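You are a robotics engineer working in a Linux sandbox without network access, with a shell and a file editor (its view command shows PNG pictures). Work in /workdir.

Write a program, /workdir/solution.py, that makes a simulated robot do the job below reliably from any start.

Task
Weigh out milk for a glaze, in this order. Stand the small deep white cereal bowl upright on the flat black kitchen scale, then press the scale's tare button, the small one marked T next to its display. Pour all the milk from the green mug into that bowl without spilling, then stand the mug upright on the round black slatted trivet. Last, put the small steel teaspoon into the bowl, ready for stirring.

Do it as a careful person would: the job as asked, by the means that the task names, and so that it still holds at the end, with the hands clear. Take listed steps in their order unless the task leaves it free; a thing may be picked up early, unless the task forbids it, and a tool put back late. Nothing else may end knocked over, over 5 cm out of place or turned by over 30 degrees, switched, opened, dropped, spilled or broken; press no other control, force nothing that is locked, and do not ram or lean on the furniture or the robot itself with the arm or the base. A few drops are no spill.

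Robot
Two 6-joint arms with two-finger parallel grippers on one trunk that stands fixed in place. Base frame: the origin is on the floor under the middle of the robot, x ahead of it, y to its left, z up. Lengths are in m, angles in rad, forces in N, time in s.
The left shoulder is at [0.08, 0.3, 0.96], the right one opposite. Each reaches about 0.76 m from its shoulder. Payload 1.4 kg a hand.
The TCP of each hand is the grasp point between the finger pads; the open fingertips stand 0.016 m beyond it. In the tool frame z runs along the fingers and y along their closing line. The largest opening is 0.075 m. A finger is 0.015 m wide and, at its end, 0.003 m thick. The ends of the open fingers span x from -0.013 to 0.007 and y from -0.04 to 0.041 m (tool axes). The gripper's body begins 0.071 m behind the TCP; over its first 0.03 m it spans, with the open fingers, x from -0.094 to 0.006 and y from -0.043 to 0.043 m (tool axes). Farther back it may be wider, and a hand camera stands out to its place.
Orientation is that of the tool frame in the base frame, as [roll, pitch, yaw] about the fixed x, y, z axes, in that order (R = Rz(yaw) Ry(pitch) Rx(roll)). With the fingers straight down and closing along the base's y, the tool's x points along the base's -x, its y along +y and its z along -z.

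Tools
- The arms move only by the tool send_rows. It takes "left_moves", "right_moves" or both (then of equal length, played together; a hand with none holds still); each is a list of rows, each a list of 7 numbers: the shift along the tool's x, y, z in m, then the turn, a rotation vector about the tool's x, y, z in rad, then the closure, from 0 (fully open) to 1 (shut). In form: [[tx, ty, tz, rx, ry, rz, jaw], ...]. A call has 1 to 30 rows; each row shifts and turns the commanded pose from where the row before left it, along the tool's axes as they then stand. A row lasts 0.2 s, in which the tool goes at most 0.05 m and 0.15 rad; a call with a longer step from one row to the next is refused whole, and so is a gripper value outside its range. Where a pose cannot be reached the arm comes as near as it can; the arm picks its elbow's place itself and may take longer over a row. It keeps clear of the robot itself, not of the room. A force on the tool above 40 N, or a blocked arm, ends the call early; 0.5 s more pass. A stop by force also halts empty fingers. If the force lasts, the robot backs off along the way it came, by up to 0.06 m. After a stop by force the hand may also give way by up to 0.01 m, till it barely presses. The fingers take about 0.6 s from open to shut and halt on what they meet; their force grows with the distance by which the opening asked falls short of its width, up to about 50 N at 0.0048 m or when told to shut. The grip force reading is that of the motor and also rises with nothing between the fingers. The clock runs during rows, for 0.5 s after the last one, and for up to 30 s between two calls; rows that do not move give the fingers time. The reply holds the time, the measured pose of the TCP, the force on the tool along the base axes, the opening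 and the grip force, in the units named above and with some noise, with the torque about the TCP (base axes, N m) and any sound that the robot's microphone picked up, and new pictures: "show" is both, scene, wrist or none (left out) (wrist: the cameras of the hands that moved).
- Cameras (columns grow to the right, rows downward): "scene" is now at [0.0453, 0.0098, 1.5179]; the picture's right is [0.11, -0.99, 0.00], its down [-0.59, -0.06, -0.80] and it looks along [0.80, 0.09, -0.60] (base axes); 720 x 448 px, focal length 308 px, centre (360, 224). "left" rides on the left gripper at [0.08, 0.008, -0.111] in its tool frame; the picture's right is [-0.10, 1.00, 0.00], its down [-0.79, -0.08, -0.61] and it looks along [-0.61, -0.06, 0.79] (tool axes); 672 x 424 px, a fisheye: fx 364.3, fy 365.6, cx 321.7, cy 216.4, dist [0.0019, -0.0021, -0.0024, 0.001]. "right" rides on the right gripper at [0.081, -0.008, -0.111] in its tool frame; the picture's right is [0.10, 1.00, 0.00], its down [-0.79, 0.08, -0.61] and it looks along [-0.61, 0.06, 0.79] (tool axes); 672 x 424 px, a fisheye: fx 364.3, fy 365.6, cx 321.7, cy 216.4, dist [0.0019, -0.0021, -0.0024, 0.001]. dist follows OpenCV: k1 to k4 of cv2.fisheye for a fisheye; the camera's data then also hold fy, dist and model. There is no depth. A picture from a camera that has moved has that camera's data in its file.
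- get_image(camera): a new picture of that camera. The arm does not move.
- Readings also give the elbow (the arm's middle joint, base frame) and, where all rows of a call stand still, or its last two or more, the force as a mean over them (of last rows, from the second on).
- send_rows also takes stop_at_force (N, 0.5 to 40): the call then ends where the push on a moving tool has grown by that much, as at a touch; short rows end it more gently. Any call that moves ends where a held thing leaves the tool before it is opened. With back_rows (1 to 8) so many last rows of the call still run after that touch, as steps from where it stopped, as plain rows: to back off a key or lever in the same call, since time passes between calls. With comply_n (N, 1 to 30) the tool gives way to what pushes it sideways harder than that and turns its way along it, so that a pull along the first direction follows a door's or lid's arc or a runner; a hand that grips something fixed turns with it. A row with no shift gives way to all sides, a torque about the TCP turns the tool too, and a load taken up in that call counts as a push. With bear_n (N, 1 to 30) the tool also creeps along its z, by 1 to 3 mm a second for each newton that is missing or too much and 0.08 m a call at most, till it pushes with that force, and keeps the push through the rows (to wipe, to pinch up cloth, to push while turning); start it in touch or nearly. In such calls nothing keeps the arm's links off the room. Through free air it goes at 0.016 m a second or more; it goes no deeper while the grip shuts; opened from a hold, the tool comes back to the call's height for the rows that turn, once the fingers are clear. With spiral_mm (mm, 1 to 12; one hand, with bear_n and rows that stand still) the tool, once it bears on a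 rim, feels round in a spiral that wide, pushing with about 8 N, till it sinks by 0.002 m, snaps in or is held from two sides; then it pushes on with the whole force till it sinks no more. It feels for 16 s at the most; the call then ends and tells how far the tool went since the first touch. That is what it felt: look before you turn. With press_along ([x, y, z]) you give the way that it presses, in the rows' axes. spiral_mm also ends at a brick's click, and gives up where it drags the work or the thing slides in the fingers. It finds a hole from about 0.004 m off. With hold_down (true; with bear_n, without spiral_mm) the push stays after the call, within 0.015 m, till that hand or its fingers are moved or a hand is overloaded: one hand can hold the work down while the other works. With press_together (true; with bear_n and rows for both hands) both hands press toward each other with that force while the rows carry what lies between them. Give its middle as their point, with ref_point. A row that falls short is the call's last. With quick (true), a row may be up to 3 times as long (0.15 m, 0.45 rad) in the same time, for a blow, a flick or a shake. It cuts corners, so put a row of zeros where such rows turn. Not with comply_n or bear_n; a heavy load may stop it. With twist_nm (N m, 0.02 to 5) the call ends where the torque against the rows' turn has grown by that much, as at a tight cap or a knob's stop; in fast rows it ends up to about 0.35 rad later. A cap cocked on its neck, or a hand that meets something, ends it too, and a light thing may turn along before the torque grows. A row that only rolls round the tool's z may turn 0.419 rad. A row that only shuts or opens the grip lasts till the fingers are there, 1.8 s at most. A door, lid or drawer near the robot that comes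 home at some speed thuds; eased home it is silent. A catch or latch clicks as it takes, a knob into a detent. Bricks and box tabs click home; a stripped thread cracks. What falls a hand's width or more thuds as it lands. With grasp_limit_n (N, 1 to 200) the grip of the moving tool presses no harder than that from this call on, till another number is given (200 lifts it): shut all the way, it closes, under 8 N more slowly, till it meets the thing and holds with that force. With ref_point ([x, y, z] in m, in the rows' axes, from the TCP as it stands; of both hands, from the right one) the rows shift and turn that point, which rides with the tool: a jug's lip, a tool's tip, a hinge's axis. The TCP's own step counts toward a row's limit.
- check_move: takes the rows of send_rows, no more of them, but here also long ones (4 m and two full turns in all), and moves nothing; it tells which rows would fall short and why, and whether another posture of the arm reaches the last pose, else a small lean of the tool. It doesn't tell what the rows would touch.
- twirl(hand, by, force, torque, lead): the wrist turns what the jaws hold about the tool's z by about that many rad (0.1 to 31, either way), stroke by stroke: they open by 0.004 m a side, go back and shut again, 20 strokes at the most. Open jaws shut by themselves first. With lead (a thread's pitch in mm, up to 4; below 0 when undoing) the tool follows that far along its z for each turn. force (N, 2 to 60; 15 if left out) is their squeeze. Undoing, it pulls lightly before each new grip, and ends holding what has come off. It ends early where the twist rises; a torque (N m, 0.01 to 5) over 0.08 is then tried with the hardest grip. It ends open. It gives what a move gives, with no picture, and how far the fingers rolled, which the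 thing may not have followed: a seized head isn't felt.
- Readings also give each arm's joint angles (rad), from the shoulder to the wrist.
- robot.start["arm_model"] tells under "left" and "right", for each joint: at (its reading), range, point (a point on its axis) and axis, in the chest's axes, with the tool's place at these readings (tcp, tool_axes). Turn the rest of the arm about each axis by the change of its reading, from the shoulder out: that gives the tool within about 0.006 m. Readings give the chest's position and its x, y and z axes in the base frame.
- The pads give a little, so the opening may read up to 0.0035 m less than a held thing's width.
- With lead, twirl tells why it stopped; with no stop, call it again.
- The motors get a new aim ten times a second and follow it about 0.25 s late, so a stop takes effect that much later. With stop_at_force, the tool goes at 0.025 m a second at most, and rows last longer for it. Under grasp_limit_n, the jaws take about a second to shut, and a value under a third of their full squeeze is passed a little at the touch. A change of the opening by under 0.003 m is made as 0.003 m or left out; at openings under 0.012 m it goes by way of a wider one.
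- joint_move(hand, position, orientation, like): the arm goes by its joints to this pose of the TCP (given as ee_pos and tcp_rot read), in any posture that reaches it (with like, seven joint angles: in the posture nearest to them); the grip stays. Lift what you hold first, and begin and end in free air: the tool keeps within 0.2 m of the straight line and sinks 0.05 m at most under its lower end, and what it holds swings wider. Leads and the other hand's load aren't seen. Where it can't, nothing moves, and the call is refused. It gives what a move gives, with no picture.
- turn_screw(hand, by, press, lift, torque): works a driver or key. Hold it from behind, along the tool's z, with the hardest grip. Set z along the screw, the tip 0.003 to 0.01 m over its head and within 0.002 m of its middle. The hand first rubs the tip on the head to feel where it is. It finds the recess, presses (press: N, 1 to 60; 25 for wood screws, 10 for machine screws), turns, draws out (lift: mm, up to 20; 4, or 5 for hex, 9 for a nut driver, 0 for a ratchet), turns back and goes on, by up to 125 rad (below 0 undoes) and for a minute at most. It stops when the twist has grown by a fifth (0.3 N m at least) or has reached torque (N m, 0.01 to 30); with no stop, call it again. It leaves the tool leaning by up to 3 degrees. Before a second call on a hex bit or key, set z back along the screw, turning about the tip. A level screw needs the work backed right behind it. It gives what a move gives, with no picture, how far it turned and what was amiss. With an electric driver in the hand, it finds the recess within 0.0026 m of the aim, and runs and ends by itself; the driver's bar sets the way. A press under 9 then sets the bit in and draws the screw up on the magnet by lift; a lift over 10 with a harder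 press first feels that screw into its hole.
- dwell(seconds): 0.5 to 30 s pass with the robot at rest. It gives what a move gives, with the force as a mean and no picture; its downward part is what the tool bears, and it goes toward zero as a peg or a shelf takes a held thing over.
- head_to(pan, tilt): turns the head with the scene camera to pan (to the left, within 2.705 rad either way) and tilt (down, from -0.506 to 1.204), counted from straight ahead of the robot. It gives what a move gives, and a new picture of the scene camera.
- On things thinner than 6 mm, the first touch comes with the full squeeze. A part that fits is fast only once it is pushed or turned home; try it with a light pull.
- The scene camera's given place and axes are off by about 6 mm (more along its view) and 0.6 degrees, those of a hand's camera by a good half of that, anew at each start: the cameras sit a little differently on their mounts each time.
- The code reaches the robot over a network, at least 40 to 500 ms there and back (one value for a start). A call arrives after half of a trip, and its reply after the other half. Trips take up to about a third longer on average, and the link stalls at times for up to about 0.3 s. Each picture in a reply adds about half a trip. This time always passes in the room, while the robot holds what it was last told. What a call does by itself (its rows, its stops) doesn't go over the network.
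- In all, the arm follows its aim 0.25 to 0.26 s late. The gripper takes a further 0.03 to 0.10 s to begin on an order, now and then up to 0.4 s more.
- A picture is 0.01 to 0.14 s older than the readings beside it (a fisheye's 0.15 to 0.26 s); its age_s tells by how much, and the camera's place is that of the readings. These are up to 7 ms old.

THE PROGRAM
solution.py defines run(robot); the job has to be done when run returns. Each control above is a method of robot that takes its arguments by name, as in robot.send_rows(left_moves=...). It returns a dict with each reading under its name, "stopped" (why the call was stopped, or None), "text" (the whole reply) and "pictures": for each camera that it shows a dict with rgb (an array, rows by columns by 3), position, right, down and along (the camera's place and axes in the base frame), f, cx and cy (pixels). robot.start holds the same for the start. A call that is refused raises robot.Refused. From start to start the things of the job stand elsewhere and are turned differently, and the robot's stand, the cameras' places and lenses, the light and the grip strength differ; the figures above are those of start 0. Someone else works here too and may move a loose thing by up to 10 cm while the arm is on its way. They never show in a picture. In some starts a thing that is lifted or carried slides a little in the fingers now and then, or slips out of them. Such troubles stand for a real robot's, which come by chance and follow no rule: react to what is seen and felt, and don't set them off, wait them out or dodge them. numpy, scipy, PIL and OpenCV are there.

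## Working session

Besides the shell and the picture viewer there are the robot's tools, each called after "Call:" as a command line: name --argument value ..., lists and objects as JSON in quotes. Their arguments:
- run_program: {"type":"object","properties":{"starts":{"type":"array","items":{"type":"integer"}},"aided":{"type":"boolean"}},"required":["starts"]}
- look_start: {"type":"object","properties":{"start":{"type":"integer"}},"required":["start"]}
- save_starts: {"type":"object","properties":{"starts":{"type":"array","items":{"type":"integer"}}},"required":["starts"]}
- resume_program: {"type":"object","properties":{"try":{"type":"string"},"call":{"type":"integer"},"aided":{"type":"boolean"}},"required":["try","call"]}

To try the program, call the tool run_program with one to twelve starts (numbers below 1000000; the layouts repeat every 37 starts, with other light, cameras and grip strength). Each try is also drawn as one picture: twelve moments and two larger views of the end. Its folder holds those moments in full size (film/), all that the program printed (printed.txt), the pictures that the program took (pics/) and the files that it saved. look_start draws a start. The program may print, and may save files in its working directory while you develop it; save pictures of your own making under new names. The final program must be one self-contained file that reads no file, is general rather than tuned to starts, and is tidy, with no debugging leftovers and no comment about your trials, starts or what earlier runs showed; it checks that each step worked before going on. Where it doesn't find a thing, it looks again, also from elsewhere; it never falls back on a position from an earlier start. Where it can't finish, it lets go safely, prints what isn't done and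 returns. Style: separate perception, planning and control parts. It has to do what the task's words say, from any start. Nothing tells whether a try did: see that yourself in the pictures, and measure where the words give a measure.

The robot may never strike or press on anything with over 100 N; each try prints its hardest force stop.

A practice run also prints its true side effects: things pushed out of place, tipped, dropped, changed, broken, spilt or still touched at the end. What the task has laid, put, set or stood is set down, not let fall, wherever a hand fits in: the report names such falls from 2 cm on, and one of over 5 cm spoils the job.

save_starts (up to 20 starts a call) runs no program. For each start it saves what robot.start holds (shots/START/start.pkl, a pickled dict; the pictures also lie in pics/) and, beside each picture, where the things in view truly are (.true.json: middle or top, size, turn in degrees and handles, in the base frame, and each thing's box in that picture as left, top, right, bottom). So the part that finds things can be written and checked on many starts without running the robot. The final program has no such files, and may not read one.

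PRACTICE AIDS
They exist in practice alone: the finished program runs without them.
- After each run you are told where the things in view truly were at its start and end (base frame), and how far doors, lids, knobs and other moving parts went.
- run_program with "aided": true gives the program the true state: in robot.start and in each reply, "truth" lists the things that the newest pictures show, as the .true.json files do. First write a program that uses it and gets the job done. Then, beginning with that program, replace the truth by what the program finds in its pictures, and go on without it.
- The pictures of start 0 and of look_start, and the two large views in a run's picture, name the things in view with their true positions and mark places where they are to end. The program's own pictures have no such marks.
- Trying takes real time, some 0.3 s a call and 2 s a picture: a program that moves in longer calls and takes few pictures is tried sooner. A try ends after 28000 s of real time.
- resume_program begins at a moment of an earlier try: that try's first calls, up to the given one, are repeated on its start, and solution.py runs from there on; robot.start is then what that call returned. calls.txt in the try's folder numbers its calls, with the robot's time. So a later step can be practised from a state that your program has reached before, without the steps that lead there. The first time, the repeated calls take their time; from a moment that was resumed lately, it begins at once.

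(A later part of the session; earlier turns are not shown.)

```bash
cd /workdir; cat src/b_see.py
```

```text
# ======================================================================================
# Perception
# ======================================================================================

class Camera:
    """A pinhole or fisheye camera; the pose's axes are right, down and along."""

    def __init__(self, data, pose=None):
        self.data = data
        if pose is None:
            u, _, vt = np.linalg.svd(np.column_stack([data["right"], data["down"], data["along"]]))
            pose = Pose(data["position"], u @ vt)
        self.pose = pose
        self.focal = np.array([data["f"], data.get("fy", data["f"])])
        self.fisheye = data.get("model") == "fisheye"
        self.centre = np.array([data["cx"], data["cy"]]) - (0.0 if self.fisheye else 0.5)

    def at(self, pose):
        return Camera(self.data, pose)

    def project(self, points):
        v = (points - self.pose.p) @ self.pose.R
        if not self.fisheye:
            return v[..., :2] / np.maximum(v[..., 2:], 0.02) * self.focal + self.centre
        r = np.maximum(np.hypot(v[..., 0], v[..., 1]), 1e-9)
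        angle = np.arctan2(r, v[..., 2])
        bent = angle * np.polyval([*self.data["dist"][::-1], 1.0], np.minimum(angle, 1.3) ** 2)
        return v[..., :2] * (bent / r)[..., None] * self.focal + self.centre

    def pixels_per_metre(self, points):
        return self.focal[0] / np.linalg.norm(points - self.pose.p, axis=-1)


def sample(image, pixels, border=cv2.BORDER_REPLICATE):
    grid = np.ascontiguousarray(pixels, np.float32).reshape(-1, pixels.shape[-2], 2)
    values = cv2.remap(image, grid, None, cv2.INTER_LINEAR, borderMode=border)
    return values.reshape(pixels.shape[:-1] + image.shape[2:])


class Picture:
    """A picture, with maps in which each kind of thing stands out from the wooden top."""

    def __init__(self, data, source):
        self.source = source
        self.camera = self.nominal = Camera(data)
        self.rgb = cv2.GaussianBlur(data["rgb"].astype(np.float32), (0, 0), 0.8)
        red, green, blue = cv2.split(np.log(self.rgb + 12))
        self.maps = {"grey": blue - 1.15 * red, "dark": -0.6 * red, "white": 1.5 * blue - red,
                     "green": 2 * green - 2.3 * red, "bright": 0.6 * green, "steel": blue - 1.65 * red,
                     "glaze": np.minimum(green - red + 0.1, green - blue - 0.2)}
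        self.free = np.ones(red.shape, np.float32)

    def hide(self, hulls):
        """Leave out of account what lies within these point sets (in pixels)."""
        covered = np.zeros(self.free.shape, np.uint8)
        for pixels in hulls:
            cv2.fillConvexPoly(covered, cv2.convexHull(np.clip(pixels, -3000, 3000).astype(np.int32)), 1)
        self.free = 1.0 - cv2.dilate(covered, np.ones((7, 7), np.uint8)).astype(np.float32)

    def sees(self, pixels):
        return sample(self.free, pixels, cv2.BORDER_CONSTANT) > 0.99

    def values(self, kind, points):
        """A map's values at points in the base frame, and whether they are in view."""
        pixels = self.camera.project(points)
        return sample(self.maps[kind], pixels), self.sees(pixels)

    def contrast(self, kind, pixels, normals, gap):
        """How much more of this kind the inside of each outline point shows than the outside."""
        inner, outer = pixels - gap * normals, pixels + gap * normals
        step = sample(self.maps[kind], inner) - sample(self.maps[kind], outer)
        return np.clip(step, -0.6, 0.6) * (self.sees(inner) & self.sees(outer))

    def edges(self, kind, pixels, normals, reach):
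        """Along each normal, the distance to the best edge within `reach` pixels, and whether there is one."""
        offsets = np.arange(-reach - 4, reach + 4.01, 0.5)
        line = pixels[:, None] + normals[:, None] * offsets[:, None]
        values, seen = sample(self.maps[kind], line), self.sees(line)
        steps = (values[:, 4:-12] - values[:, 12:-4]) * (seen[:, 4:-12] & seen[:, 12:-4])
        offsets = offsets[8:-8]
        best = np.argmax(steps * (1 - 0.3 * (offsets / reach) ** 2), axis=1)
        rows = np.arange(len(pixels))
        colours = sample(self.rgb, line)[rows[:, None], best[:, None] + np.arange(2, 15)]
        span = colours[:, 0] - colours[:, -1]
        mix = np.einsum("nkc,nc->nk", colours - colours[:, -1:], span) / (np.sum(span ** 2, 1)[:, None] + 1e-6)
        return offsets[best] + 0.5 * (np.clip(mix, 0, 1).sum(1) - 6.5), steps[rows, best] > 0.15


class Outline:
    """A closed curve on a thing, the kind of map that is high inside it, and how far the visible
    edge lies outside it (for the middle line of a round bar)."""

    def __init__(self, points, kind, swell=0.0, used=None):
        self.points, self.kind, self.swell = points, kind, swell
        self.used = np.ones(len(points), bool) if used is None else used

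    def seen(self, camera, points):
        """Pixels and outward normals, given the curve's points in the base frame."""
        pixels = camera.project(points)
        along = np.roll(pixels, -1, axis=-2) - np.roll(pixels, 1, axis=-2)
        normals = along[..., ::-1] * [1, -1] / (np.linalg.norm(along, axis=-1, keepdims=True) + 1e-9)
        outward = np.sum(normals * (pixels - pixels.mean(-2, keepdims=True)), axis=(-1, -2), keepdims=True)
        normals = normals * np.sign(outward)
        return pixels + normals * self.swell * camera.pixels_per_metre(points)[..., None], normals


def outlines(name, eye):
    """The outlines of a thing in its own frame, as they show from `eye` (in that frame).
    Level outlines are left out where they are seen too nearly edge on."""
    if name == "mug":
        facing = azimuth(eye)
        half = np.arccos(MUG_R / max(norm(eye[:2]), 1.05 * MUG_R))
        foot = arc(MUG_R - 0.003, 0.002, facing - half, facing + half, 21)
        wall = arc(MUG_R, 0.008, facing - half, facing + half, 2)
        rim = arc(MUG_R + 0.0003, MUG_H, facing + half, facing - half, 21)
        return [Outline(spread(np.vstack([foot, wall[1:], rim, wall[:1]]), 72), "green")]
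    if name == "bowl":
        rim = Outline(circle(BOWL_R - 0.002, BOWL_H - 0.0005, 64), "white", 0.002)
        return [rim] if eye[2] - BOWL_H > 0.14 * norm(eye[:2]) else []
    if eye[2] - SCALE_H < 0.25 * norm(eye[:2]):
        return []
    if name == "trivet":
        return [Outline(circle(TRIVET_R - 0.004, TRIVET_H - 0.0035, 64), "grey", 0.004)]
    plate = rounded_rectangle(SCALE_W - 0.002, SCALE_D - 0.002, 0.019, SCALE_H - 0.001)
    display = rounded_rectangle(DISPLAY_W, DISPLAY_D, 0.0005, 0.0) + DISPLAY_AT
    return [Outline(spread(plate, 80), "grey", 0.001), Outline(spread(display, 28), "bright")]


def finger_outlines(opening):
    """The fingers as their own camera sees them, in tool axes."""
    loop = spread(FINGER_EDGE, 44) + [0, opening / 2, 0]
    return [Outline(loop * [1, sign, 1], "dark", used=loop[:, 2] > -0.042) for sign in (1, -1)]


def placed(points, places, yaws):
    """Copies of a set of points, one for each upright pose."""
    c, s = np.cos(yaws)[:, None], np.sin(yaws)[:, None]
    x, y, z = points.T
    return places[:, None] + np.stack([c * x - s * y, s * x + c * y, z + 0 * c], axis=-1)


def table_grid(region, step):
    """Points on the table within a region (x from, x to, y from, y to), as rows and columns."""
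    xs, ys = np.arange(region[0], region[1], step), np.arange(region[2], region[3], step)
    return np.stack(np.meshgrid(xs, ys, [TABLE_Z], indexing="ij"), axis=-1)[:, :, 0]


def region_round(p, reach):
    return p[0] - reach, p[0] + reach, p[1] - reach, p[1] + reach


class Belief:
    """A Kalman filter over where the things are and how far the cameras and hands lie from where
    they are read. Every picture corrects all of it, by the edges of the things in view."""

    RESTING = np.array([1e-4, 1e-4, 1e-4, 0.02, 0.02, 2e-4])
    HELD = np.array([0.1, 0.1, 0.1, 0.005, 0.005, 0.005])
    DRIFT = np.array([0.004] * 3 + [0.0013] * 3)
    SUPPORTED = 0.5

    def __init__(self, link):
        self.link = link
        self.kinematics = {side: Kinematics(link.reply, side) for side in SIDES}
        spreads = {"scene": [0.011] * 3 + [0.007] * 3}
        for side in SIDES:
            spreads[side] = [0.022] * 6 + [0.04] * 3 + [0.015] * 3 + [0.003] * 3
            spreads[side + " drift"] = self.DRIFT
            spreads[side + " camera"] = [0.007] * 3 + [0.004] * 3
        spreads.update({name: self.RESTING for name in (*OUTLINED, "spoon")})
        ends = np.cumsum([len(s) for s in spreads.values()])
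        self.block = {name: slice(end - len(s), end) for (name, s), end in zip(spreads.items(), ends)}
        self.mean = np.zeros(ends[-1])
        self.cov = np.diag(np.concatenate(list(spreads.values())) ** 2)
        self.anchor, self.carrier, self.last_joints = {}, {}, {}

    # ---- the hands

    def drift_kept(self, side, q):
        """The share of the hand's unexplained error at the last picture that still holds at q."""
        last = self.last_joints.get(side)
        return 0.0 if last is None else np.exp(-norm(q - last) ** 2 / 0.6)

    def hand_errors(self, side, q, R):
        """The matrix that takes the state to the twist from a hand's reading to its true pose:
        offsets of the joints, their flex, offsets of the tool, and a drift."""
        J = self.kinematics[side].jacobian(q)
        matrix = np.zeros((6, len(self.mean)))
        matrix[:, self.block[side]] = np.hstack([J, -J[:, 1:4] * J[5, 1:4], np.kron(np.eye(2), R)])
        matrix[:, self.block[side + " drift"]] = np.eye(6) * self.drift_kept(side, q)
        return matrix

    def present_errors(self, side):
        return self.hand_errors(side, read_joints(self.link.reply, side), read_pose(self.link.reply, side).R)

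    def hand(self, side):
        return read_pose(self.link.reply, side).twisted(self.present_errors(side) @ self.mean)

    def camera(self, picture):
        """The true camera of a picture, and how its twist depends on the state: by way of
        its mount, and by way of the hand that carries it."""
        side, pose = picture.source, picture.nominal.pose
        by_mount, by_hand = np.zeros((2, 6, len(self.mean)))
        by_mount[:, self.block["scene" if side == "scene" else side + " camera"]] = np.kron(np.eye(2), pose.R)
        pose = pose.twisted(by_mount @ self.mean)
        if side != "scene":
            read = read_pose(self.link.reply, side)
            pose = self.hand(side) @ read.inverse() @ pose
            by_hand = self.present_errors(side)
            by_hand[3:] += np.cross(by_hand[:3].T, pose.p - read.p).T
        return picture.nominal.at(pose), by_mount, by_hand

    # ---- the things

    def knows(self, name):
        return name in self.anchor

    def resting(self):
        return [name for name in self.anchor if name not in self.carrier]

    def carried(self, side):
        return next((name for name, carrier in self.carrier.items() if carrier == side), None)

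    def in_hand(self, name):
        """A held thing's pose in tool axes."""
        return Pose(np.zeros(3)).twisted(self.mean[self.block[name]]) @ self.anchor[name]

    def thing(self, name):
        if name in self.carrier:
            return self.hand(self.carrier[name]) @ self.in_hand(name)
        return self.anchor[name].twisted(self.mean[self.block[name]])

    def thing_errors(self, name):
        """How a thing's twist depends on the state, and the point about which it turns."""
        if name not in self.carrier:
            return np.eye(len(self.mean))[self.block[name]], self.thing(name).p
        hand, matrix = self.hand(self.carrier[name]), self.present_errors(self.carrier[name])
        matrix[:, self.block[name]] = np.kron(np.eye(2), hand.R)
        return matrix, hand.p

    def put(self, name, pose, carrier=None):
        """Start a thing's estimate afresh, at rest or in a hand."""
        block, spreads = self.block[name], self.RESTING + [0, 0, 0.2 * (name == "scale"), 0, 0, 0]
        self.forget(name)
        if carrier:
            self.carrier[name], pose, spreads = carrier, self.hand(carrier).inverse() @ pose, self.HELD
        self.anchor[name] = pose
        self.mean[block] = self.cov[block, :] = self.cov[:, block] = 0
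        self.cov[block, block] = np.diag(spreads ** 2)

    def forget(self, name):
        self.anchor.pop(name, None)
        self.carrier.pop(name, None)

    def turn_to(self, name, yaw):
        self.anchor[name] = upright(self.anchor[name].p, yaw)

    def loosen(self, name):
        """Allow for a held thing having slid in the fingers."""
        self.cov[self.block[name], self.block[name]] += np.diag(self.HELD ** 2)

    def height_under(self, p):
        """The height of what a thing at p would stand on."""
        for name, height in (("scale", SCALE_H), ("trivet", TRIVET_H)):
            if self.knows(name) and distance_to(name, self.thing(name), np.r_[p[:2], TABLE_Z + height / 2]) < 0:
                return TABLE_Z + height
        return TABLE_Z

    def unhidden(self, points, eye, names, behind=0.0):
        """Whether the line of sight to each point, drawn on behind it, misses these things."""
        toward = (eye - points) / np.linalg.norm(eye - points, axis=-1, keepdims=True)
        rays = points[..., None, :] + np.arange(-behind, 0.2, 0.006)[:, None] * toward[..., None, :]
        clear = np.ones(points.shape[:-1], bool)
        for name in filter(self.knows, names):
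            clear &= distance_to(name, self.thing(name), rays).min(-1) > 0.003
        return clear

    # ---- taking in a picture

    def take(self, source):
        """The newest picture of a camera, with the robot's own parts masked."""
        picture = Picture(self.link.reply["pictures"][source], source)
        for side in SIDES:
            q, block = read_joints(self.link.reply, side), self.block[side + " drift"]
            kept = self.drift_kept(side, q)
            self.mean[block] *= kept
            self.cov[block, :] *= kept
            self.cov[:, block] *= kept
            self.cov[block, block] += np.diag((1.02 - kept ** 2) * self.DRIFT ** 2)
            self.last_joints[side] = q
        self.mask_robot(picture)
        return picture

    def mask_robot(self, picture):
        picture.camera = camera = self.camera(picture)[0]
        ball = np.vstack([np.eye(3), -np.eye(3)])
        finger = np.vstack([spread(FINGER_EDGE, 40), [[0.004, 0.027, -0.054], [0.004, 0.026, -0.07]]])
        body = np.array(list(product((-0.094, 0.006), (-0.06, 0.06), (-0.066, -0.085))))
        parts = []
        for side in SIDES if picture.source == "scene" else [picture.source]:
            hand, shift = self.hand(side), [0, self.link.reply[side + "_opening"] / 2, 0]
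            parts += [hand @ ((finger + shift) * [1, sign, 1]) for sign in (1, -1)] + [hand @ body]
            if picture.source == "scene":
                joints = self.kinematics[side].chain(read_joints(self.link.reply, side))[0]
                joints = np.vstack([joints, hand @ [[-0.044, 0, -0.1], [0.085, 0, -0.115]]])
                parts += [np.vstack([a + r * ball, b + r * ball])
                          for a, b, r in zip(joints, joints[1:], (0.06, 0.06, 0.055, 0.045, 0.022))]
        picture.hide([camera.project(part) for part in parts])

    def curves(self, picture, name):
        """A thing's outlines, or the fingers', each with its points in the base frame."""
        if name == "fingers":
            hand = self.hand(picture.source)
            return [(o, hand @ o.points) for o in finger_outlines(self.link.reply[picture.source + "_opening"])]
        pose = self.thing(name)
        return [(o, pose @ o.points) for o in outlines(name, pose.inverse() @ picture.camera.pose.p)]

    def measure(self, picture, name, reach):
        """Edge misfits (in standard deviations) with their gradients, and the number of points in view."""
        camera, by_mount, by_hand = self.camera(picture)
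        picture.camera = camera
        misfits, gradients, in_view = [np.zeros(0)], [np.zeros((0, len(self.mean)))], 0
        for outline, points in self.curves(picture, name):
            pixels, normals = outline.seen(camera, points)
            offsets, found = picture.edges(outline.kind, pixels, normals, reach)
            visible = outline.used & picture.sees(pixels - 3 * normals) & picture.sees(pixels + 3 * normals)
            visible &= self.unhidden(points, camera.pose.p, {"bowl", "mug"} - {name})
            in_view += visible.sum()
            keep = found & visible
            if not keep.any():
                continue
            points, normals = points[keep], normals[keep]
            moves = camera.project(points + 1e-5 * np.eye(3)[:, None]) - camera.project(points)
            g = np.einsum("knc,nc->nk", moves, normals) / 1e-5
            rows = -np.hstack([np.cross(points - camera.pose.p, g), g])
            if name == "fingers":
                rows, model_error = rows @ by_mount, 0.0002
            else:
                by_thing, pivot = self.thing_errors(name)
                rows = rows @ (by_mount + by_hand) + np.hstack([np.cross(points - pivot, g), g]) @ by_thing
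                model_error = 0.0006
            deviation = np.hypot(0.5, model_error * camera.pixels_per_metre(points))
            misfits.append(offsets[keep] / deviation)
            gradients.append(rows / deviation[:, None])
        return np.concatenate(misfits), np.vstack(gradients), in_view

    def support(self, picture, name):
        """The share of a thing's visible outline that lies on edges, or None if too little is in view."""
        misfits, _, in_view = self.measure(picture, name, 3)
        return np.sum(np.abs(misfits) < 2) / in_view if in_view >= 20 else None

    def align(self, picture, names, by, block):
        """Turn the camera, by way of one block of the state, until the outlines lie near their edges."""
        camera, variances = picture.camera, np.diag(by @ self.cov @ by.T)
        steps = np.arange(0, min(2.5 * np.sqrt(variances[:3].sum() / 3 + variances[3:].sum() / 0.06), 0.14), 0.01)
        steps = np.r_[-steps[:0:-1], steps]
        turns = np.array(sorted(product(steps, steps, [0.0]), key=norm)) @ camera.pose.R.T
        scores = np.zeros(len(turns))
        for name in names:
            for outline, points in self.curves(picture, name):
                pixels, normals = outline.seen(camera, points)
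                moved = camera.project(points - np.cross(turns[:, None], points - camera.pose.p))
                scores += picture.contrast(outline.kind, pixels + moved - camera.project(points), normals, 4) @ outline.used
        self.mean[block] += np.linalg.lstsq(by[:, block], np.r_[turns[np.argmax(scores)], 0, 0, 0], rcond=None)[0]

    def fit(self, picture, names, reaches=(10, 6, 3, 3), align=None):
        """One filter update from the edges of these things. Those that do not lie where they were
        believed to are left out; returns the support of each."""
        prior, information = self.mean.copy(), np.linalg.inv(self.cov)
        supports, names = {}, list(names)
        while names:
            if align:
                self.align(picture, names, *align)
            for reach in reaches:
                parts = [self.measure(picture, name, reach) for name in names]
                misfit, H = np.concatenate([p[0] for p in parts]), np.vstack([p[1] for p in parts])
                step = np.zeros(len(prior))
                for width in (reach, reach / 2, reach / 3):
                    weight = 0.2 / (1 + ((misfit - H @ step) / width) ** 2)
                    normal = information + H.T @ (H * weight[:, None])
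                    step = np.linalg.solve(normal, H.T @ (weight * misfit) - information @ (self.mean - prior))
                self.mean += step
            supports.update({name: self.support(picture, name) for name in names})
            worst = min(names, key=lambda name: -1 if supports[name] is None else supports[name])
            if (supports[worst] or 0) >= self.SUPPORTED:
                self.cov = np.linalg.inv(normal)
                self.cov = (self.cov + self.cov.T) / 2
                break
            names = [name for name in names if name != worst and supports[name] is not None]
            self.mean = prior.copy()
            picture.camera = self.camera(picture)[0]
        picture.camera = self.camera(picture)[0]
        return supports

    def fit_fingers(self, picture):
        """Learn how a hand's camera sits on its mount from the fingers in its picture."""
        picture.hide([])
        self.fit(picture, ["fingers"], align=(self.camera(picture)[1], self.block[picture.source + " camera"]))
        self.mask_robot(picture)

    def update(self, picture):
        """Take in all things that a picture shows; returns the support of each."""
        held = [name for name in OUTLINED if name in self.carrier]
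        resting = [name for name in OUTLINED if name in self.resting()]
        if picture.source == "scene":
            return self.fit(picture, held + resting)
        supports = self.fit(picture, held, (30, 18, 10, 6, 3, 3))
        by_hand = self.camera(picture)[2], self.block[picture.source + " drift"]
        return {**supports, **self.fit(picture, resting, (14, 10, 6, 3, 3), align=by_hand)}

    # ---- finding a thing anew

    def search(self, picture, name, region):
        """The poses on the table, within a region, at which a thing's outlines show best."""
        camera, step = picture.camera, 0.012 if name == "scale" else 0.008
        places = table_grid(region, step).reshape(-1, 3)
        eyes = camera.pose.p - places
        gap = max(2.0, 0.7 * step * camera.pixels_per_metre(places.mean(0)))
        if name == "scale":
            yaws = np.outer(np.arange(0, 2 * np.pi, rad(10)), np.ones(len(places)))
        else:
            yaws = np.arctan2(eyes[:, 1], eyes[:, 0])[None]
        scores = np.zeros(yaws.shape)
        for outline in outlines(name, np.array([norm(eyes.mean(0)[:2]), 0, eyes[0, 2]])):
            kind = "dark" if name == "trivet" else outline.kind
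            for score, yaw in zip(scores, yaws):
                points = placed(outline.points[::2], places, yaw)
                score += picture.contrast(kind, *outline.seen(camera, points), gap).sum(1)
        best, poses = scores.max(0), []
        for _ in range(3):
            k = np.argmax(best)
            poses.append(upright(places[k], yaws[np.argmax(scores[:, k]), k]))
            best = np.where(np.linalg.norm(places - places[k], axis=1) < 0.04, -np.inf, best)
        return poses

    def locate(self, picture, name, region):
        """Find a thing anew within a region. Nothing changes if it does not show there."""
        if name == "spoon":
            pose = find_spoon(picture, region)
            if pose:
                self.put(name, pose)
            return pose is not None
        before = self.mean.copy(), self.cov.copy(), dict(self.anchor)
        for pose in self.search(picture, name, region):
            sight = picture.camera.pose.p - pose.p
            raised = pose.shifted(sight / sight[2] * SCALE_H)
            stacked = name in ("bowl", "mug") and self.height_under(raised.p) > TABLE_Z
            self.put(name, raised if stacked else pose)
            if (self.fit(picture, [name])[name] or 0) >= self.SUPPORTED + 0.1:
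                return True
            self.mean, self.cov, self.anchor = before[0].copy(), before[1].copy(), dict(before[2])
            picture.camera = self.camera(picture)[0]
        return False
```

```bash
cd /workdir; cat src/c_find.py src/d_plan.py
```

```text
def spoon_scores(picture, places, yaws):
    """For each pose, how much more like steel a spoon's shape looks than the table round it."""
    gap = max(0.003, 2.5 / picture.camera.pixels_per_metre(places.mean(0)))
    x = np.linspace(-0.066, 0.066, 23)
    half, z = np.interp(x, SPOON[:, 0], SPOON[:, 1]), np.interp(x, SPOON[:, 0], SPOON[:, 2])
    lines = [np.column_stack([x, y, z]) for y in (-half - gap, -0.6 * half, 0 * half, 0.6 * half, half + gap)]
    beyond = [SPOON[end] * [1, 0, 1] + [sign * (gap + extra), 0, 0]
              for sign, end in ((-1, 0), (1, -1)) for extra in (0.002, 0.008, 0.016)]
    values, seen = picture.values("steel", placed(np.vstack([*lines, beyond]), places, yaws))
    across, seen = (array[:, :-len(beyond)].reshape(len(places), 5, -1) for array in (values, seen))
    flanks, table = across[:, [0, 4]].max(1, keepdims=True), np.median(across[:, [0, 4]], axis=(1, 2))
    ridge = np.clip(across[:, 1:4] - flanks, -0.1, 0.3).mean(1) * seen.all(1)
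    overrun = np.clip(values[:, -len(beyond):] - table[:, None] - 0.08, 0, 0.3)
    return 0.5 * (ridge[:, x < 0.026].mean(1) + ridge[:, x > 0.026].mean(1)) - 0.5 * overrun.mean(1)


def find_spoon(picture, region):
    """The pose of the teaspoon within a region, or None. Patches of steel suggest where its bowl is."""
    grid = table_grid(region, 0.003)
    values, seen = picture.values("steel", grid + 0.01 * UP)
    patches = (cv2.GaussianBlur(values, (0, 0), 2.5) - cv2.GaussianBlur(values, (0, 0), 7)) * seen
    peaks = np.argwhere((patches == cv2.dilate(patches, np.ones((7, 7)))) & (patches > 0.03))
    peaks = sorted(peaks, key=lambda peak: -patches[tuple(peak)])[:40]

    def best_near(centre, yaw, step, yaw_step, yaw_count):
        steps = np.array(list(product(range(-2, 3), range(-2, 3), range(-yaw_count, yaw_count + 1))))
        yaws = yaw + yaw_step * steps[:, 2]
        centres = centre + step * steps * [1, 1, 0]
        scores = spoon_scores(picture, centres - 0.047 * np.column_stack([np.cos(yaws), np.sin(yaws), 0 * yaws]), yaws)
        k = np.argmax(scores)
        return scores[k], centres[k], yaws[k]

    coarse = sorted((best_near(grid[tuple(peak)], 0.0, 0.004, rad(4), 45) for peak in peaks), key=lambda c: -c[0])
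    fine = [best_near(*best_near(centre, yaw, 0.002, rad(1.5), 4)[1:], 0.0007, rad(0.5), 3) for _, centre, yaw in coarse[:4]]
    if not fine:
        return None
    score, centre, yaw = max(fine, key=lambda c: c[0])
    return upright(centre - 0.047 * heading(yaw), yaw) if score > 0.12 else None


HANDLE_YAWS = rad(np.arange(-180, 180, 2))


def handle_votes(belief, picture):
    """For each way that the mug may face, how green the picture is where its handle would stand out."""
    points = placed(spread(MUG_HANDLE, 14, closed=False), belief.thing("mug").p[None], HANDLE_YAWS)
    values, seen = picture.values("glaze", points)
    seen &= belief.unhidden(points, picture.camera.pose.p, ("mug", "bowl"), behind=0.12)
    return (np.clip(values / 0.12, -1, 1) * seen).sum(1)


def handle_yaw(votes):
    """The way that the mug faces, by the votes of its pictures, or None if they do not tell."""
    weights = np.exp(0.5 * (votes - votes.max()))
    mean = weights @ np.exp(1j * HANDLE_YAWS) / weights.sum()
    return float(np.angle(mean)) if votes.max() > 6 and abs(mean) > 0.99 else None


def display_width(belief, picture):
    """The share of the scale's display that its text spans, or None if the display is not in plain view."""
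    xs, ys = np.linspace(-0.45, 0.45, 91), np.linspace(-0.33, 0.33, 16)
    grid = np.stack(np.meshgrid(xs * DISPLAY_W, ys * DISPLAY_D, [0.0]), axis=-1)[:, :, 0]
    points = belief.thing("scale") @ (grid + DISPLAY_AT)
    values, seen = picture.values("bright", points)
    seen &= belief.unhidden(points, picture.camera.pose.p, ("mug", "bowl"))
    inked = xs[np.sum(values < np.percentile(values, 80) - 0.25, axis=0) >= 2]
    return float(np.ptp(inked)) if seen.all() and len(inked) else None


# ======================================================================================
# Planning
# ======================================================================================

def hand_spheres(opening):
    """Spheres (x, y, z, radius in tool axes) that outline a hand."""
    finger = np.array([[-0.003, 0.002, 0.013, 0.004], [-0.001, 0.003, 0.0, 0.004], [-0.017, 0.003, 0.0, 0.004],
                       [-0.003, 0.007, -0.02, 0.007], [-0.028, 0.006, -0.02, 0.007],
                       [-0.008, 0.013, -0.052, 0.013], [-0.044, 0.012, -0.052, 0.013]]) + [0, opening / 2, 0, 0]
    body = [[x, y, -0.086, 0.015] for x in (-0.08, -0.044, -0.008) for y in (-0.035, 0.0, 0.035)]
    camera = [[0.088, -0.012, -0.12, 0.016], [0.088, 0.012, -0.12, 0.016], [0.05, 0, -0.117, 0.01]]
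    wrist = [[-0.044, 0, z, 0.038] for z in (-0.13, -0.17, -0.2)]
    return np.vstack([finger, finger * [1, -1, 1, 1], body, camera, wrist])


def thing_spheres(name, pose, swell=0.0):
    """Spheres that outline a thing at a pose."""
    if name == "spoon":
        return np.column_stack([pose @ (SPOON * [1, 0, 1]), SPOON[:, 1] + swell])
    rings = BOWL_WALL if name == "bowl" else [(MUG_R, z) for z in np.linspace(0, MUG_H, 9)]
    points = pose @ np.vstack([circle(radius, z, 16) for radius, z in rings])
    return np.column_stack([points, np.full(len(points), swell)])


def stood_off(pose, share=1.0):
    """The pose from which the fingers come in to a grasp, or that share of the way to it."""
    return pose.shifted(share * (0.012 * UP - 0.042 * pose.R[:, 2]))


class Planner:
    """Tells which poses one arm can take, how much room the hand has there, and how it gets there."""

    def __init__(self, side, belief):
        self.side, self.belief, self.kinematics = side, belief, belief.kinematics[side]

    def pose_at(self, q):
        read = self.kinematics.pose(q)
        return read.twisted(self.belief.hand_errors(self.side, q, read.R) @ self.belief.mean)

    def joints(self, pose):
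        """The motor angles that truly put the hand at this pose, and the stretch that is left."""
        q, slack = self.kinematics.solve(pose)
        for _ in range(2 if slack > -0.04 else 0):
            error = self.belief.hand_errors(self.side, q, pose.R) @ self.belief.mean
            q, slack = self.kinematics.solve(pose.twisted(-error))
        return q, slack

    def margin(self, pose):
        """About how far the pose lies inside the arm's range (m)."""
        q, slack = self.joints(pose)
        return min(slack, 0.15 * (self.kinematics.room(q) - 0.03))

    def pulled_in(self, pose, slack=0.003):
        """The pose, drawn level toward the shoulder as far as the arm's length asks."""
        for _ in range(4):
            missing = slack - self.joints(pose)[1]
            if missing < 1e-4:
                break
            pose = pose.shifted(-missing * heading(self.kinematics.bearing(pose @ self.kinematics.wrist)))
        return pose

    def gaps(self, points, ignore=()):
        """How far points lie from the table and from the things on it."""
        gaps = np.ones(points.shape[:-1]) if "table" in ignore else points[..., 2] - TABLE_Z
        for name in self.belief.resting():
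            for part in {name, "handle" if name == "mug" else name} - set(ignore):
                gaps = np.minimum(gaps, distance_to(part, self.belief.thing(name), points))
        return gaps

    def clearance(self, pose, spheres, ignore=()):
        return float(np.min(self.gaps(pose @ spheres[:, :3], ignore) - spheres[:, 3]))

    def route(self, start, goal, opening, level=False):
        """Poses by way of which the hand and its load get to the goal clear of everything: along
        straight lines where the load has to stay level, else by the joints."""
        spheres, load = hand_spheres(opening), self.belief.carried(self.side)
        if load:
            spheres = np.vstack([spheres, thing_spheres(load, self.belief.in_hand(load))])
        wanted = 0.018 if level else 0.03
        ends = [(pose.p, self.clearance(pose, spheres) - 0.003) for pose in (start, goal)]

        def spare(a, b):
            qa, qb = self.joints(a)[0], self.joints(b)[0]
            poses = [a.toward(b, s) if level else self.pose_at(qa + s * (qb - qa)) for s in np.linspace(0, 1, 14)[1:]]
            return min(self.clearance(pose, spheres) - min(wanted, *(gap + 0.1 * norm(pose.p - p) for p, gap in ends))
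                       for pose in poses)

        best = (-np.inf, None)
        lifts = (0.0, 0.02, 0.045, 0.07, 0.11) if level else (0.0, 0.04, 0.08, 0.13)
        for first, last in sorted(product(lifts, lifts), key=sum):
            stops = [self.pulled_in(pose.shifted(lift * UP)) for pose, lift in ((start, first), (goal, last)) if lift]
            stops.append(self.pulled_in(goal))
            best = max(best, (min(map(spare, [start] + stops, stops)), stops), key=lambda route: route[0])
            if best[0] >= 0:
                break
        return best[1]

    def parking(self):
        sign = self.kinematics.sign
        return tool_at(self.kinematics.base + [0.24, 0.1 * sign, 0.1], 0.3 * sign, rad(62))

    def viewpoint(self, target, pitch, swing=0.0, roll=0.0):
        """A free pose near the one asked for, from which the hand's camera looks at the target."""
        bearing = self.kinematics.bearing(target)
        for share, distance, lower in product((1.0, 0.6, 0.0), np.arange(0.14, 0.3, 0.02), rad([0, 8, 16])):
            pose = tool_at(target, bearing + share * swing, pitch - lower, roll, point=(0, 0, distance))
            if self.margin(pose) > 0.015 and self.clearance(pose, hand_spheres(FULL_OPENING)) > 0.04:
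                return pose
        raise Setback("there is no free place to look from")


def first_fitting(candidates, margin_of, wanted, what):
    """The first candidate with the margin that is wanted, else the one with the widest margin."""
    best = (0.0, None)
    for candidate in candidates:
        best = max(best, (margin_of(candidate), candidate), key=lambda pair: pair[0])
        if best[0] >= wanted:
            break
    if best[1] is None:
        raise Setback(f"there is no way to {what}")
    return best[1]


def plan_set_down(plan, name, spot):
    """The way that a held thing is to face when it is stood on a spot."""
    now, in_hand = plan.belief.thing(name), plan.belief.in_hand(name)
    kept = now.yaw + plan.kinematics.bearing(spot) - plan.kinematics.bearing(now.p)

    def margin_of(yaw):
        pose = upright(spot, yaw) @ in_hand.inverse()
        return min(plan.margin(pose) + 0.01, plan.clearance(pose, hand_spheres(0.045)))

    return first_fitting(kept + rad(sorted(range(-90, 91, 6), key=abs)), margin_of, 0.018, f"set the {name} down")


# ---- the bowl and the scale

BOWL_OPENING = 0.036
PRESS_POINT = np.array([-0.004, -0.003, 0.017])


def bowl_spot(belief):
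    """The middle of the scale's plate, or a little nearer to the arms where that is far for them."""
    spot, shift = belief.thing("scale") @ [0, 0.008, SCALE_H], np.zeros(3)
    for side, easy_reach in (("right", 0.74), ("left", 0.68)):
        arm = belief.kinematics[side]
        shift -= max(arm.distance(spot + shift) - easy_reach, 0) * heading(arm.bearing(spot))
    return spot + shift * 0.03 / max(norm(shift), 0.03)


def rim_pinch(around, lean, flare=rad(18), depth=0.027, wall=0.004):
    """The pose, in the bowl's frame, that pinches its wall at an angle round it, leaning along the rim."""
    out = heading(around)
    down, along = -np.sin(flare) * out - np.cos(flare) * UP, np.sign(lean) * np.cross(UP, out)
    cos, sin = np.cos(lean), abs(np.sin(lean))
    x, z = sin * down - cos * along, cos * down + sin * along
    R = np.column_stack([x, np.cross(z, x), z])
    chord = depth * sin / cos + 0.015 * cos
    radius = (BOWL_R + np.sqrt((BOWL_R - wall) ** 2 - (chord / 2) ** 2)) / 2
    corner = BOWL_H * UP + radius * out + depth * down + (depth * sin / cos - chord / 2) * along
    return Pose(corner - R @ [0.003, 0, 0.017], R)


def plan_bowl_grasp(plan, spot):
    """The most upright pinch, in the bowl's frame, with which the arm also reaches the spot."""
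    bowl = plan.belief.thing("bowl")
    bearing = plan.kinematics.bearing(bowl.p)
    placed_at = upright(spot, bowl.yaw + plan.kinematics.bearing(spot) - bearing)
    choices = product((10, 20, 30, 37, 44, 50, 56, 62), (0, 20, 35, 50, 65, 80), (1, -1))
    grasps = (rim_pinch(bearing - bowl.yaw + np.pi + sign * rad(aside), sign * rad(lean)) for lean, aside, sign in choices)

    def margin_of(grasp):
        poses = bowl @ grasp, placed_at @ grasp, placed_at.shifted(0.02 * UP) @ grasp
        room = min(plan.clearance(pose, hand_spheres(BOWL_OPENING), ["bowl"]) for pose in poses[:2])
        return min(room - 0.005, *map(plan.margin, poses))

    return first_fitting(grasps, margin_of, 0.008, "carry the bowl to the scale")


def plan_press(plan):
    """The pose, in the scale's frame, at which the shut fingers just touch the tare button."""
    scale = plan.belief.thing("scale")
    button = scale @ BUTTON
    choices = product((0, -15, 15, -30, 30), (-80, 80, -50, 50), (50, 58, 42, 34))
    poses = (tool_at(button, plan.kinematics.bearing(button) + rad(swing), rad(pitch), rad(roll), PRESS_POINT)
             for swing, roll, pitch in choices)

    def margin_of(pose):
        room = plan.clearance(pose, hand_spheres(0.0), ["scale", "table"])
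        return min(room, plan.margin(pose.shifted(0.03 * UP)) + 0.005)

    return scale.inverse() @ first_fitting(poses, margin_of, 0.018, "reach the tare button")


# ---- the mug

HANDLE_OPENING = 0.045
HANDLE_PITCHES = rad([30, 27, 24, 35, 21])
PINCH_PITCHES = rad([22, 19, 16, 13])


def handle_grasp(pitch, skew=0.0):
    """The pose, in the mug's frame, that takes it by the handle."""
    return tool_at(np.array([0.064, 0, 0.09 - 0.046 * pitch]), np.pi + skew, pitch)


def body_pinch(bearing, pitch, depth):
    """The pose, in the mug's frame, that pinches its body. The mug is a little wider than the
    fingers open, so their tips stop `depth` short of its axis."""
    return tool_at(0.089 * UP - depth * heading(bearing), bearing, pitch, point=(-0.011, 0, 0.017))


def room_at_mug(plan, pose, opening=FULL_OPENING):
    """The room that the hand has to take a pose at the mug, and to come in to it."""
    room = plan.margin(pose) + 0.003
    for stage in (pose, stood_off(pose)) if room > 0 else ():
        room = min(room, plan.clearance(stage, hand_spheres(opening), ["mug", "handle"]))
    return room


def plan_handle_grasp(plan, mug, pitches, skews=(0,)):
    """A grasp by the handle for the mug at this pose, or None."""
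    if np.cos(mug.yaw - plan.kinematics.bearing(mug.p)) > -0.2:
        return None
    grasps = (handle_grasp(pitch, rad(skew)) for skew, pitch in product(skews, pitches))
    return next((grasp for grasp in grasps if room_at_mug(plan, mug @ grasp, HANDLE_OPENING) > 0.009), None)


def mug_places(plan):
    """Free places near the mug that lie amid the other things, and so on the table."""
    belief, mug = plan.belief, plan.belief.thing("mug")
    feet = [belief.thing(name) @ circle(radius, 0, 12) for name, radius in
            (("scale", SCALE_W / 2), ("trivet", TRIVET_R), ("mug", MUG_R), ("spoon", 0.015)) if name in belief.resting()]
    hull = cv2.convexHull(np.vstack(feet)[:, :2].astype(np.float32))
    out = heading(plan.kinematics.bearing(mug.p))
    places = [mug.p - back * out + aside * np.cross(UP, out)
              for back, aside in product(np.arange(0, 0.16, 0.025), np.arange(-0.075, 0.08, 0.025))]

    def free(place):
        way = mug.p + np.linspace(0, 1, 9)[:, None] * (place - mug.p) + 0.012 * UP
        gaps = plan.gaps(way, ["mug", "handle", "table"]) - MUG_R
        inside = cv2.pointPolygonTest(hull, place[:2].tolist(), True)
        return gaps.min() >= min(gaps[0] - 0.001, 0.012) and gaps[-1] > 0.012 and inside > MUG_R

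    return [mug.p] + [place for place in places if norm(place - mug.p) > 0.001 and free(place)]


def plan_mug_turn(plan, pitches, depth):
    """The next pinch (in the mug's frame) and the pose to slide the mug to with it, on the shortest
    way to a mug whose handle can be taken. Angles are counted in steps from the handle."""
    mug, step, steps = plan.belief.thing("mug"), rad(10), np.arange(36)
    clear_of_handle = np.abs(wrap(steps * step)) < rad(85)
    handle = np.column_stack([MUG_HANDLE[1:-1], np.full(len(MUG_HANDLE) - 2, 0.007)])

    def room(place, k, pitch):
        return room_at_mug(plan, upright(place, mug.yaw) @ body_pinch(k * step, pitch, depth))

    def handle_is_free(pose):
        return plan.clearance(pose, handle, ["mug", "handle", "table"]) > 0.004

    def effort_left(place):
        """For each turn of the mug, the number of pinches that it would still need at this place."""
        poses = [upright(place, mug.yaw + k * step) for k in steps]
        fits = np.array([plan_handle_grasp(plan, pose, pitches) is not None for pose in poses])
        effort = np.where(fits, 0.15 * sum(~np.roll(fits, shift) for shift in (-2, -1, 1, 2)), np.inf)
        facing = np.cos(mug.yaw + steps * step - plan.kinematics.bearing(place)) > 0.2
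        pinches = [k for k in steps[facing & all(map(handle_is_free, poses))] if room(place, k, PINCH_PITCHES[0]) > 0.013]
        for _, a, b in product(range(3), pinches, pinches):
            effort = np.where(np.roll(clear_of_handle, a), np.minimum(effort, 1 + np.roll(effort, a - b)), effort)
        return effort

    def slides_freely(pinch, goal, least):
        poses = (mug.toward(goal, share) for share in np.linspace(1, 0, 9)[:-1])
        return all(room_at_mug(plan, pose @ pinch) > least and handle_is_free(pose) for pose in poses)

    picks = [(a, pitch, min(room(mug.p, a, pitch), 0.014)) for a, pitch in product(steps[clear_of_handle], PINCH_PITCHES)]
    options = []
    for place in mug_places(plan):
        effort, way = effort_left(place), norm(place - mug.p)
        for (a, pitch, spare), k in product(picks, range(-14, 15)):
            if spare > 0.005 and np.isfinite(effort[k]) and (k or way):
                cost = effort[k] + 1.5 * way + 0.01 * abs(k) - 2 * pitch - 70 * spare
                options.append((cost, a, pitch, spare, k, place))
    for _, a, pitch, spare, k, place in sorted(options, key=lambda option: option[0]):
        pinch, goal = body_pinch(a * step, pitch, depth), upright(place, mug.yaw + k * step)
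        if slides_freely(pinch, goal, spare - 0.002):
            return pinch, goal
    raise Setback("there is no way to turn the mug's handle toward the hand")


class Pour:
    """A way to tip the mug to the left over the bowl. The lip moves in over the rim as the mug
    tips, and stays as low as the room between mug and bowl allows."""

    TOP = rad(116)
    TILTS, BACK = rad([0, 20, 40, 70, 116]), [0.105, 0.07, 0.045, 0.035, 0.015]
    HEIGHTS = np.arange(0.02, 0.13, 0.004)

    def __init__(self, plan, in_hand):
        self.plan, self.in_hand = plan, in_hand
        self.margin, self.short, self.lip, self.ways = -np.inf, 0.0, 0.0, (0.0, 0.0)
        for short in (0.0, 0.01, 0.02, 0.03):
            for lip in rad([-90, -80, -100, -70, -110, -60]):
                margins, ways = zip(*(self.best_way(tilt, short, lip) for tilt in (rad(45), self.TOP)))
                if min(margins) > self.margin + 0.001:
                    self.margin, self.short, self.lip, self.ways = min(margins), short, lip, ways
            if self.margin > 0.008:
                break

    def best_way(self, tilt, short, lip):
        """The margin of reach at one tilt, and the direction of pouring that gives it."""
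        return max((min(self.plan.margin(self.pose_for(tilt, short, lip, way)), 0.015) - 0.002 * abs(way - np.pi / 2), way)
                   for way in rad(np.arange(45, 136, 15)))

    def pose_for(self, tilt, short, lip, way):
        bowl = self.plan.belief.thing("bowl")
        bearing = self.plan.kinematics.bearing(bowl.p)
        toward = heading(bearing + way)
        R = turn(np.cross(UP, toward) * tilt) @ turn(UP * (bearing + way - lip))
        at = bowl.p + BOWL_H * UP - np.interp(tilt, self.TILTS, self.BACK) * toward - short * heading(bearing)
        pose = Pose(at - R @ (MUG_R * heading(lip) + MUG_H * UP), R) @ self.in_hand.inverse()
        spheres = np.vstack([hand_spheres(0.014), thing_spheres("mug", self.in_hand, 0.006)])
        points = pose @ spheres[:, :3] + self.HEIGHTS[:, None, None] * UP
        room = np.min(self.plan.gaps(points, ["mug", "handle", "spoon"]) - spheres[:, 3], axis=1)
        return pose.shifted(np.interp(0.012, np.maximum.accumulate(room), self.HEIGHTS) * UP)

    def pose(self, tilt):
        """The hand's pose at a tilt, for the mug as it now sits in the fingers."""
        self.in_hand = self.plan.belief.in_hand("mug")
        return self.pose_for(tilt, self.short, self.lip, np.interp(tilt, [rad(45), self.TOP], self.ways))


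def pouring_pitches(plan):
    """The pitches of the grasp by the handle with which the arm reaches over the bowl best."""
    margins = np.array([Pour(plan, handle_grasp(pitch).inverse()).margin for pitch in HANDLE_PITCHES])
    if margins.max() < -0.005:
        raise Setback("the bowl is out of reach for pouring")
    return HANDLE_PITCHES[margins >= min(0.005, margins.max() - 0.003)]


# ---- the spoon

SPOON_OPENING = 0.032
SPOON_RELEASE = 0.022


def plan_spoon_grasp(plan):
    """The pose, in the spoon's frame, that has the fingertips on the table at either side of its handle."""
    spoon = plan.belief.thing("spoon")
    choices = sorted(product((20, 12, 28), range(-24, 25, 4), range(-16, 17, 4)),
                     key=lambda c: abs(c[0] - 20) + abs(c[1]) + 0.7 * abs(c[2]))
    turns = (turn(UP * rad(skew)) @ turn([rad(aside), 0, 0]) @ turn([0, -rad(lean), 0]) @ np.diag([1, -1, -1])
             for lean, aside, skew in choices)
    grasps = (Pose([-0.032, 0, 0] - R @ [-0.005, 0, 0.015], R) for R in turns)

    def margin_of(grasp):
        room = plan.clearance(spoon @ grasp, hand_spheres(SPOON_OPENING), ["spoon", "table"])
        return min(room, plan.margin(spoon @ grasp), plan.margin((spoon @ grasp).shifted(0.03 * UP)) + 0.003)

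    return first_fitting(grasps, margin_of, 0.008, "take the spoon")


def plan_spoon_rest(plan):
    """The pose, from the bowl's foot, at which the held spoon lies as flat in the bowl as the fingers allow."""
    bowl, in_hand = plan.belief.thing("bowl"), plan.belief.in_hand("spoon")
    bearing, shaft = plan.kinematics.bearing(bowl.p), spread(SPOON * [1, 0, 1], 40, closed=False)
    rim, options = bowl @ circle(BOWL_R, BOWL_H, 90), []
    for swing, pitch, roll in product(range(-45, 46, 15), range(0, 50, 8), range(-105, 106, 5)):
        pose = tool_at(bowl.p + 0.016 * UP, bearing + rad(swing), rad(pitch), rad(roll), in_hand @ shaft[-1])
        along = (pose @ in_hand).R[:, 0]
        slope = np.arcsin(-along[2])
        for past in (0.015, 0.005, -0.005, -0.015) if rad(34) < slope < rad(60) else ():
            options.append((slope - 4 * past + 0.1 * abs(rad(swing)), pose.shifted(past * unit(along * [1, 1, 0]))))

    def margin_of(pose):
        off_rim = np.linalg.norm((pose @ in_hand @ shaft)[:, None] - rim, axis=-1).min()
        room = min(plan.clearance(pose, hand_spheres(SPOON_RELEASE)), off_rim)
        return room if room < 0.005 else min(room, plan.margin(pose), plan.margin(pose.shifted(0.05 * UP)) + 0.01)

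    poses = (pose for _, pose in sorted(options, key=lambda option: option[0]))
    return bowl.inverse() @ first_fitting(poses, margin_of, 0.009, "lay the spoon into the bowl")
```

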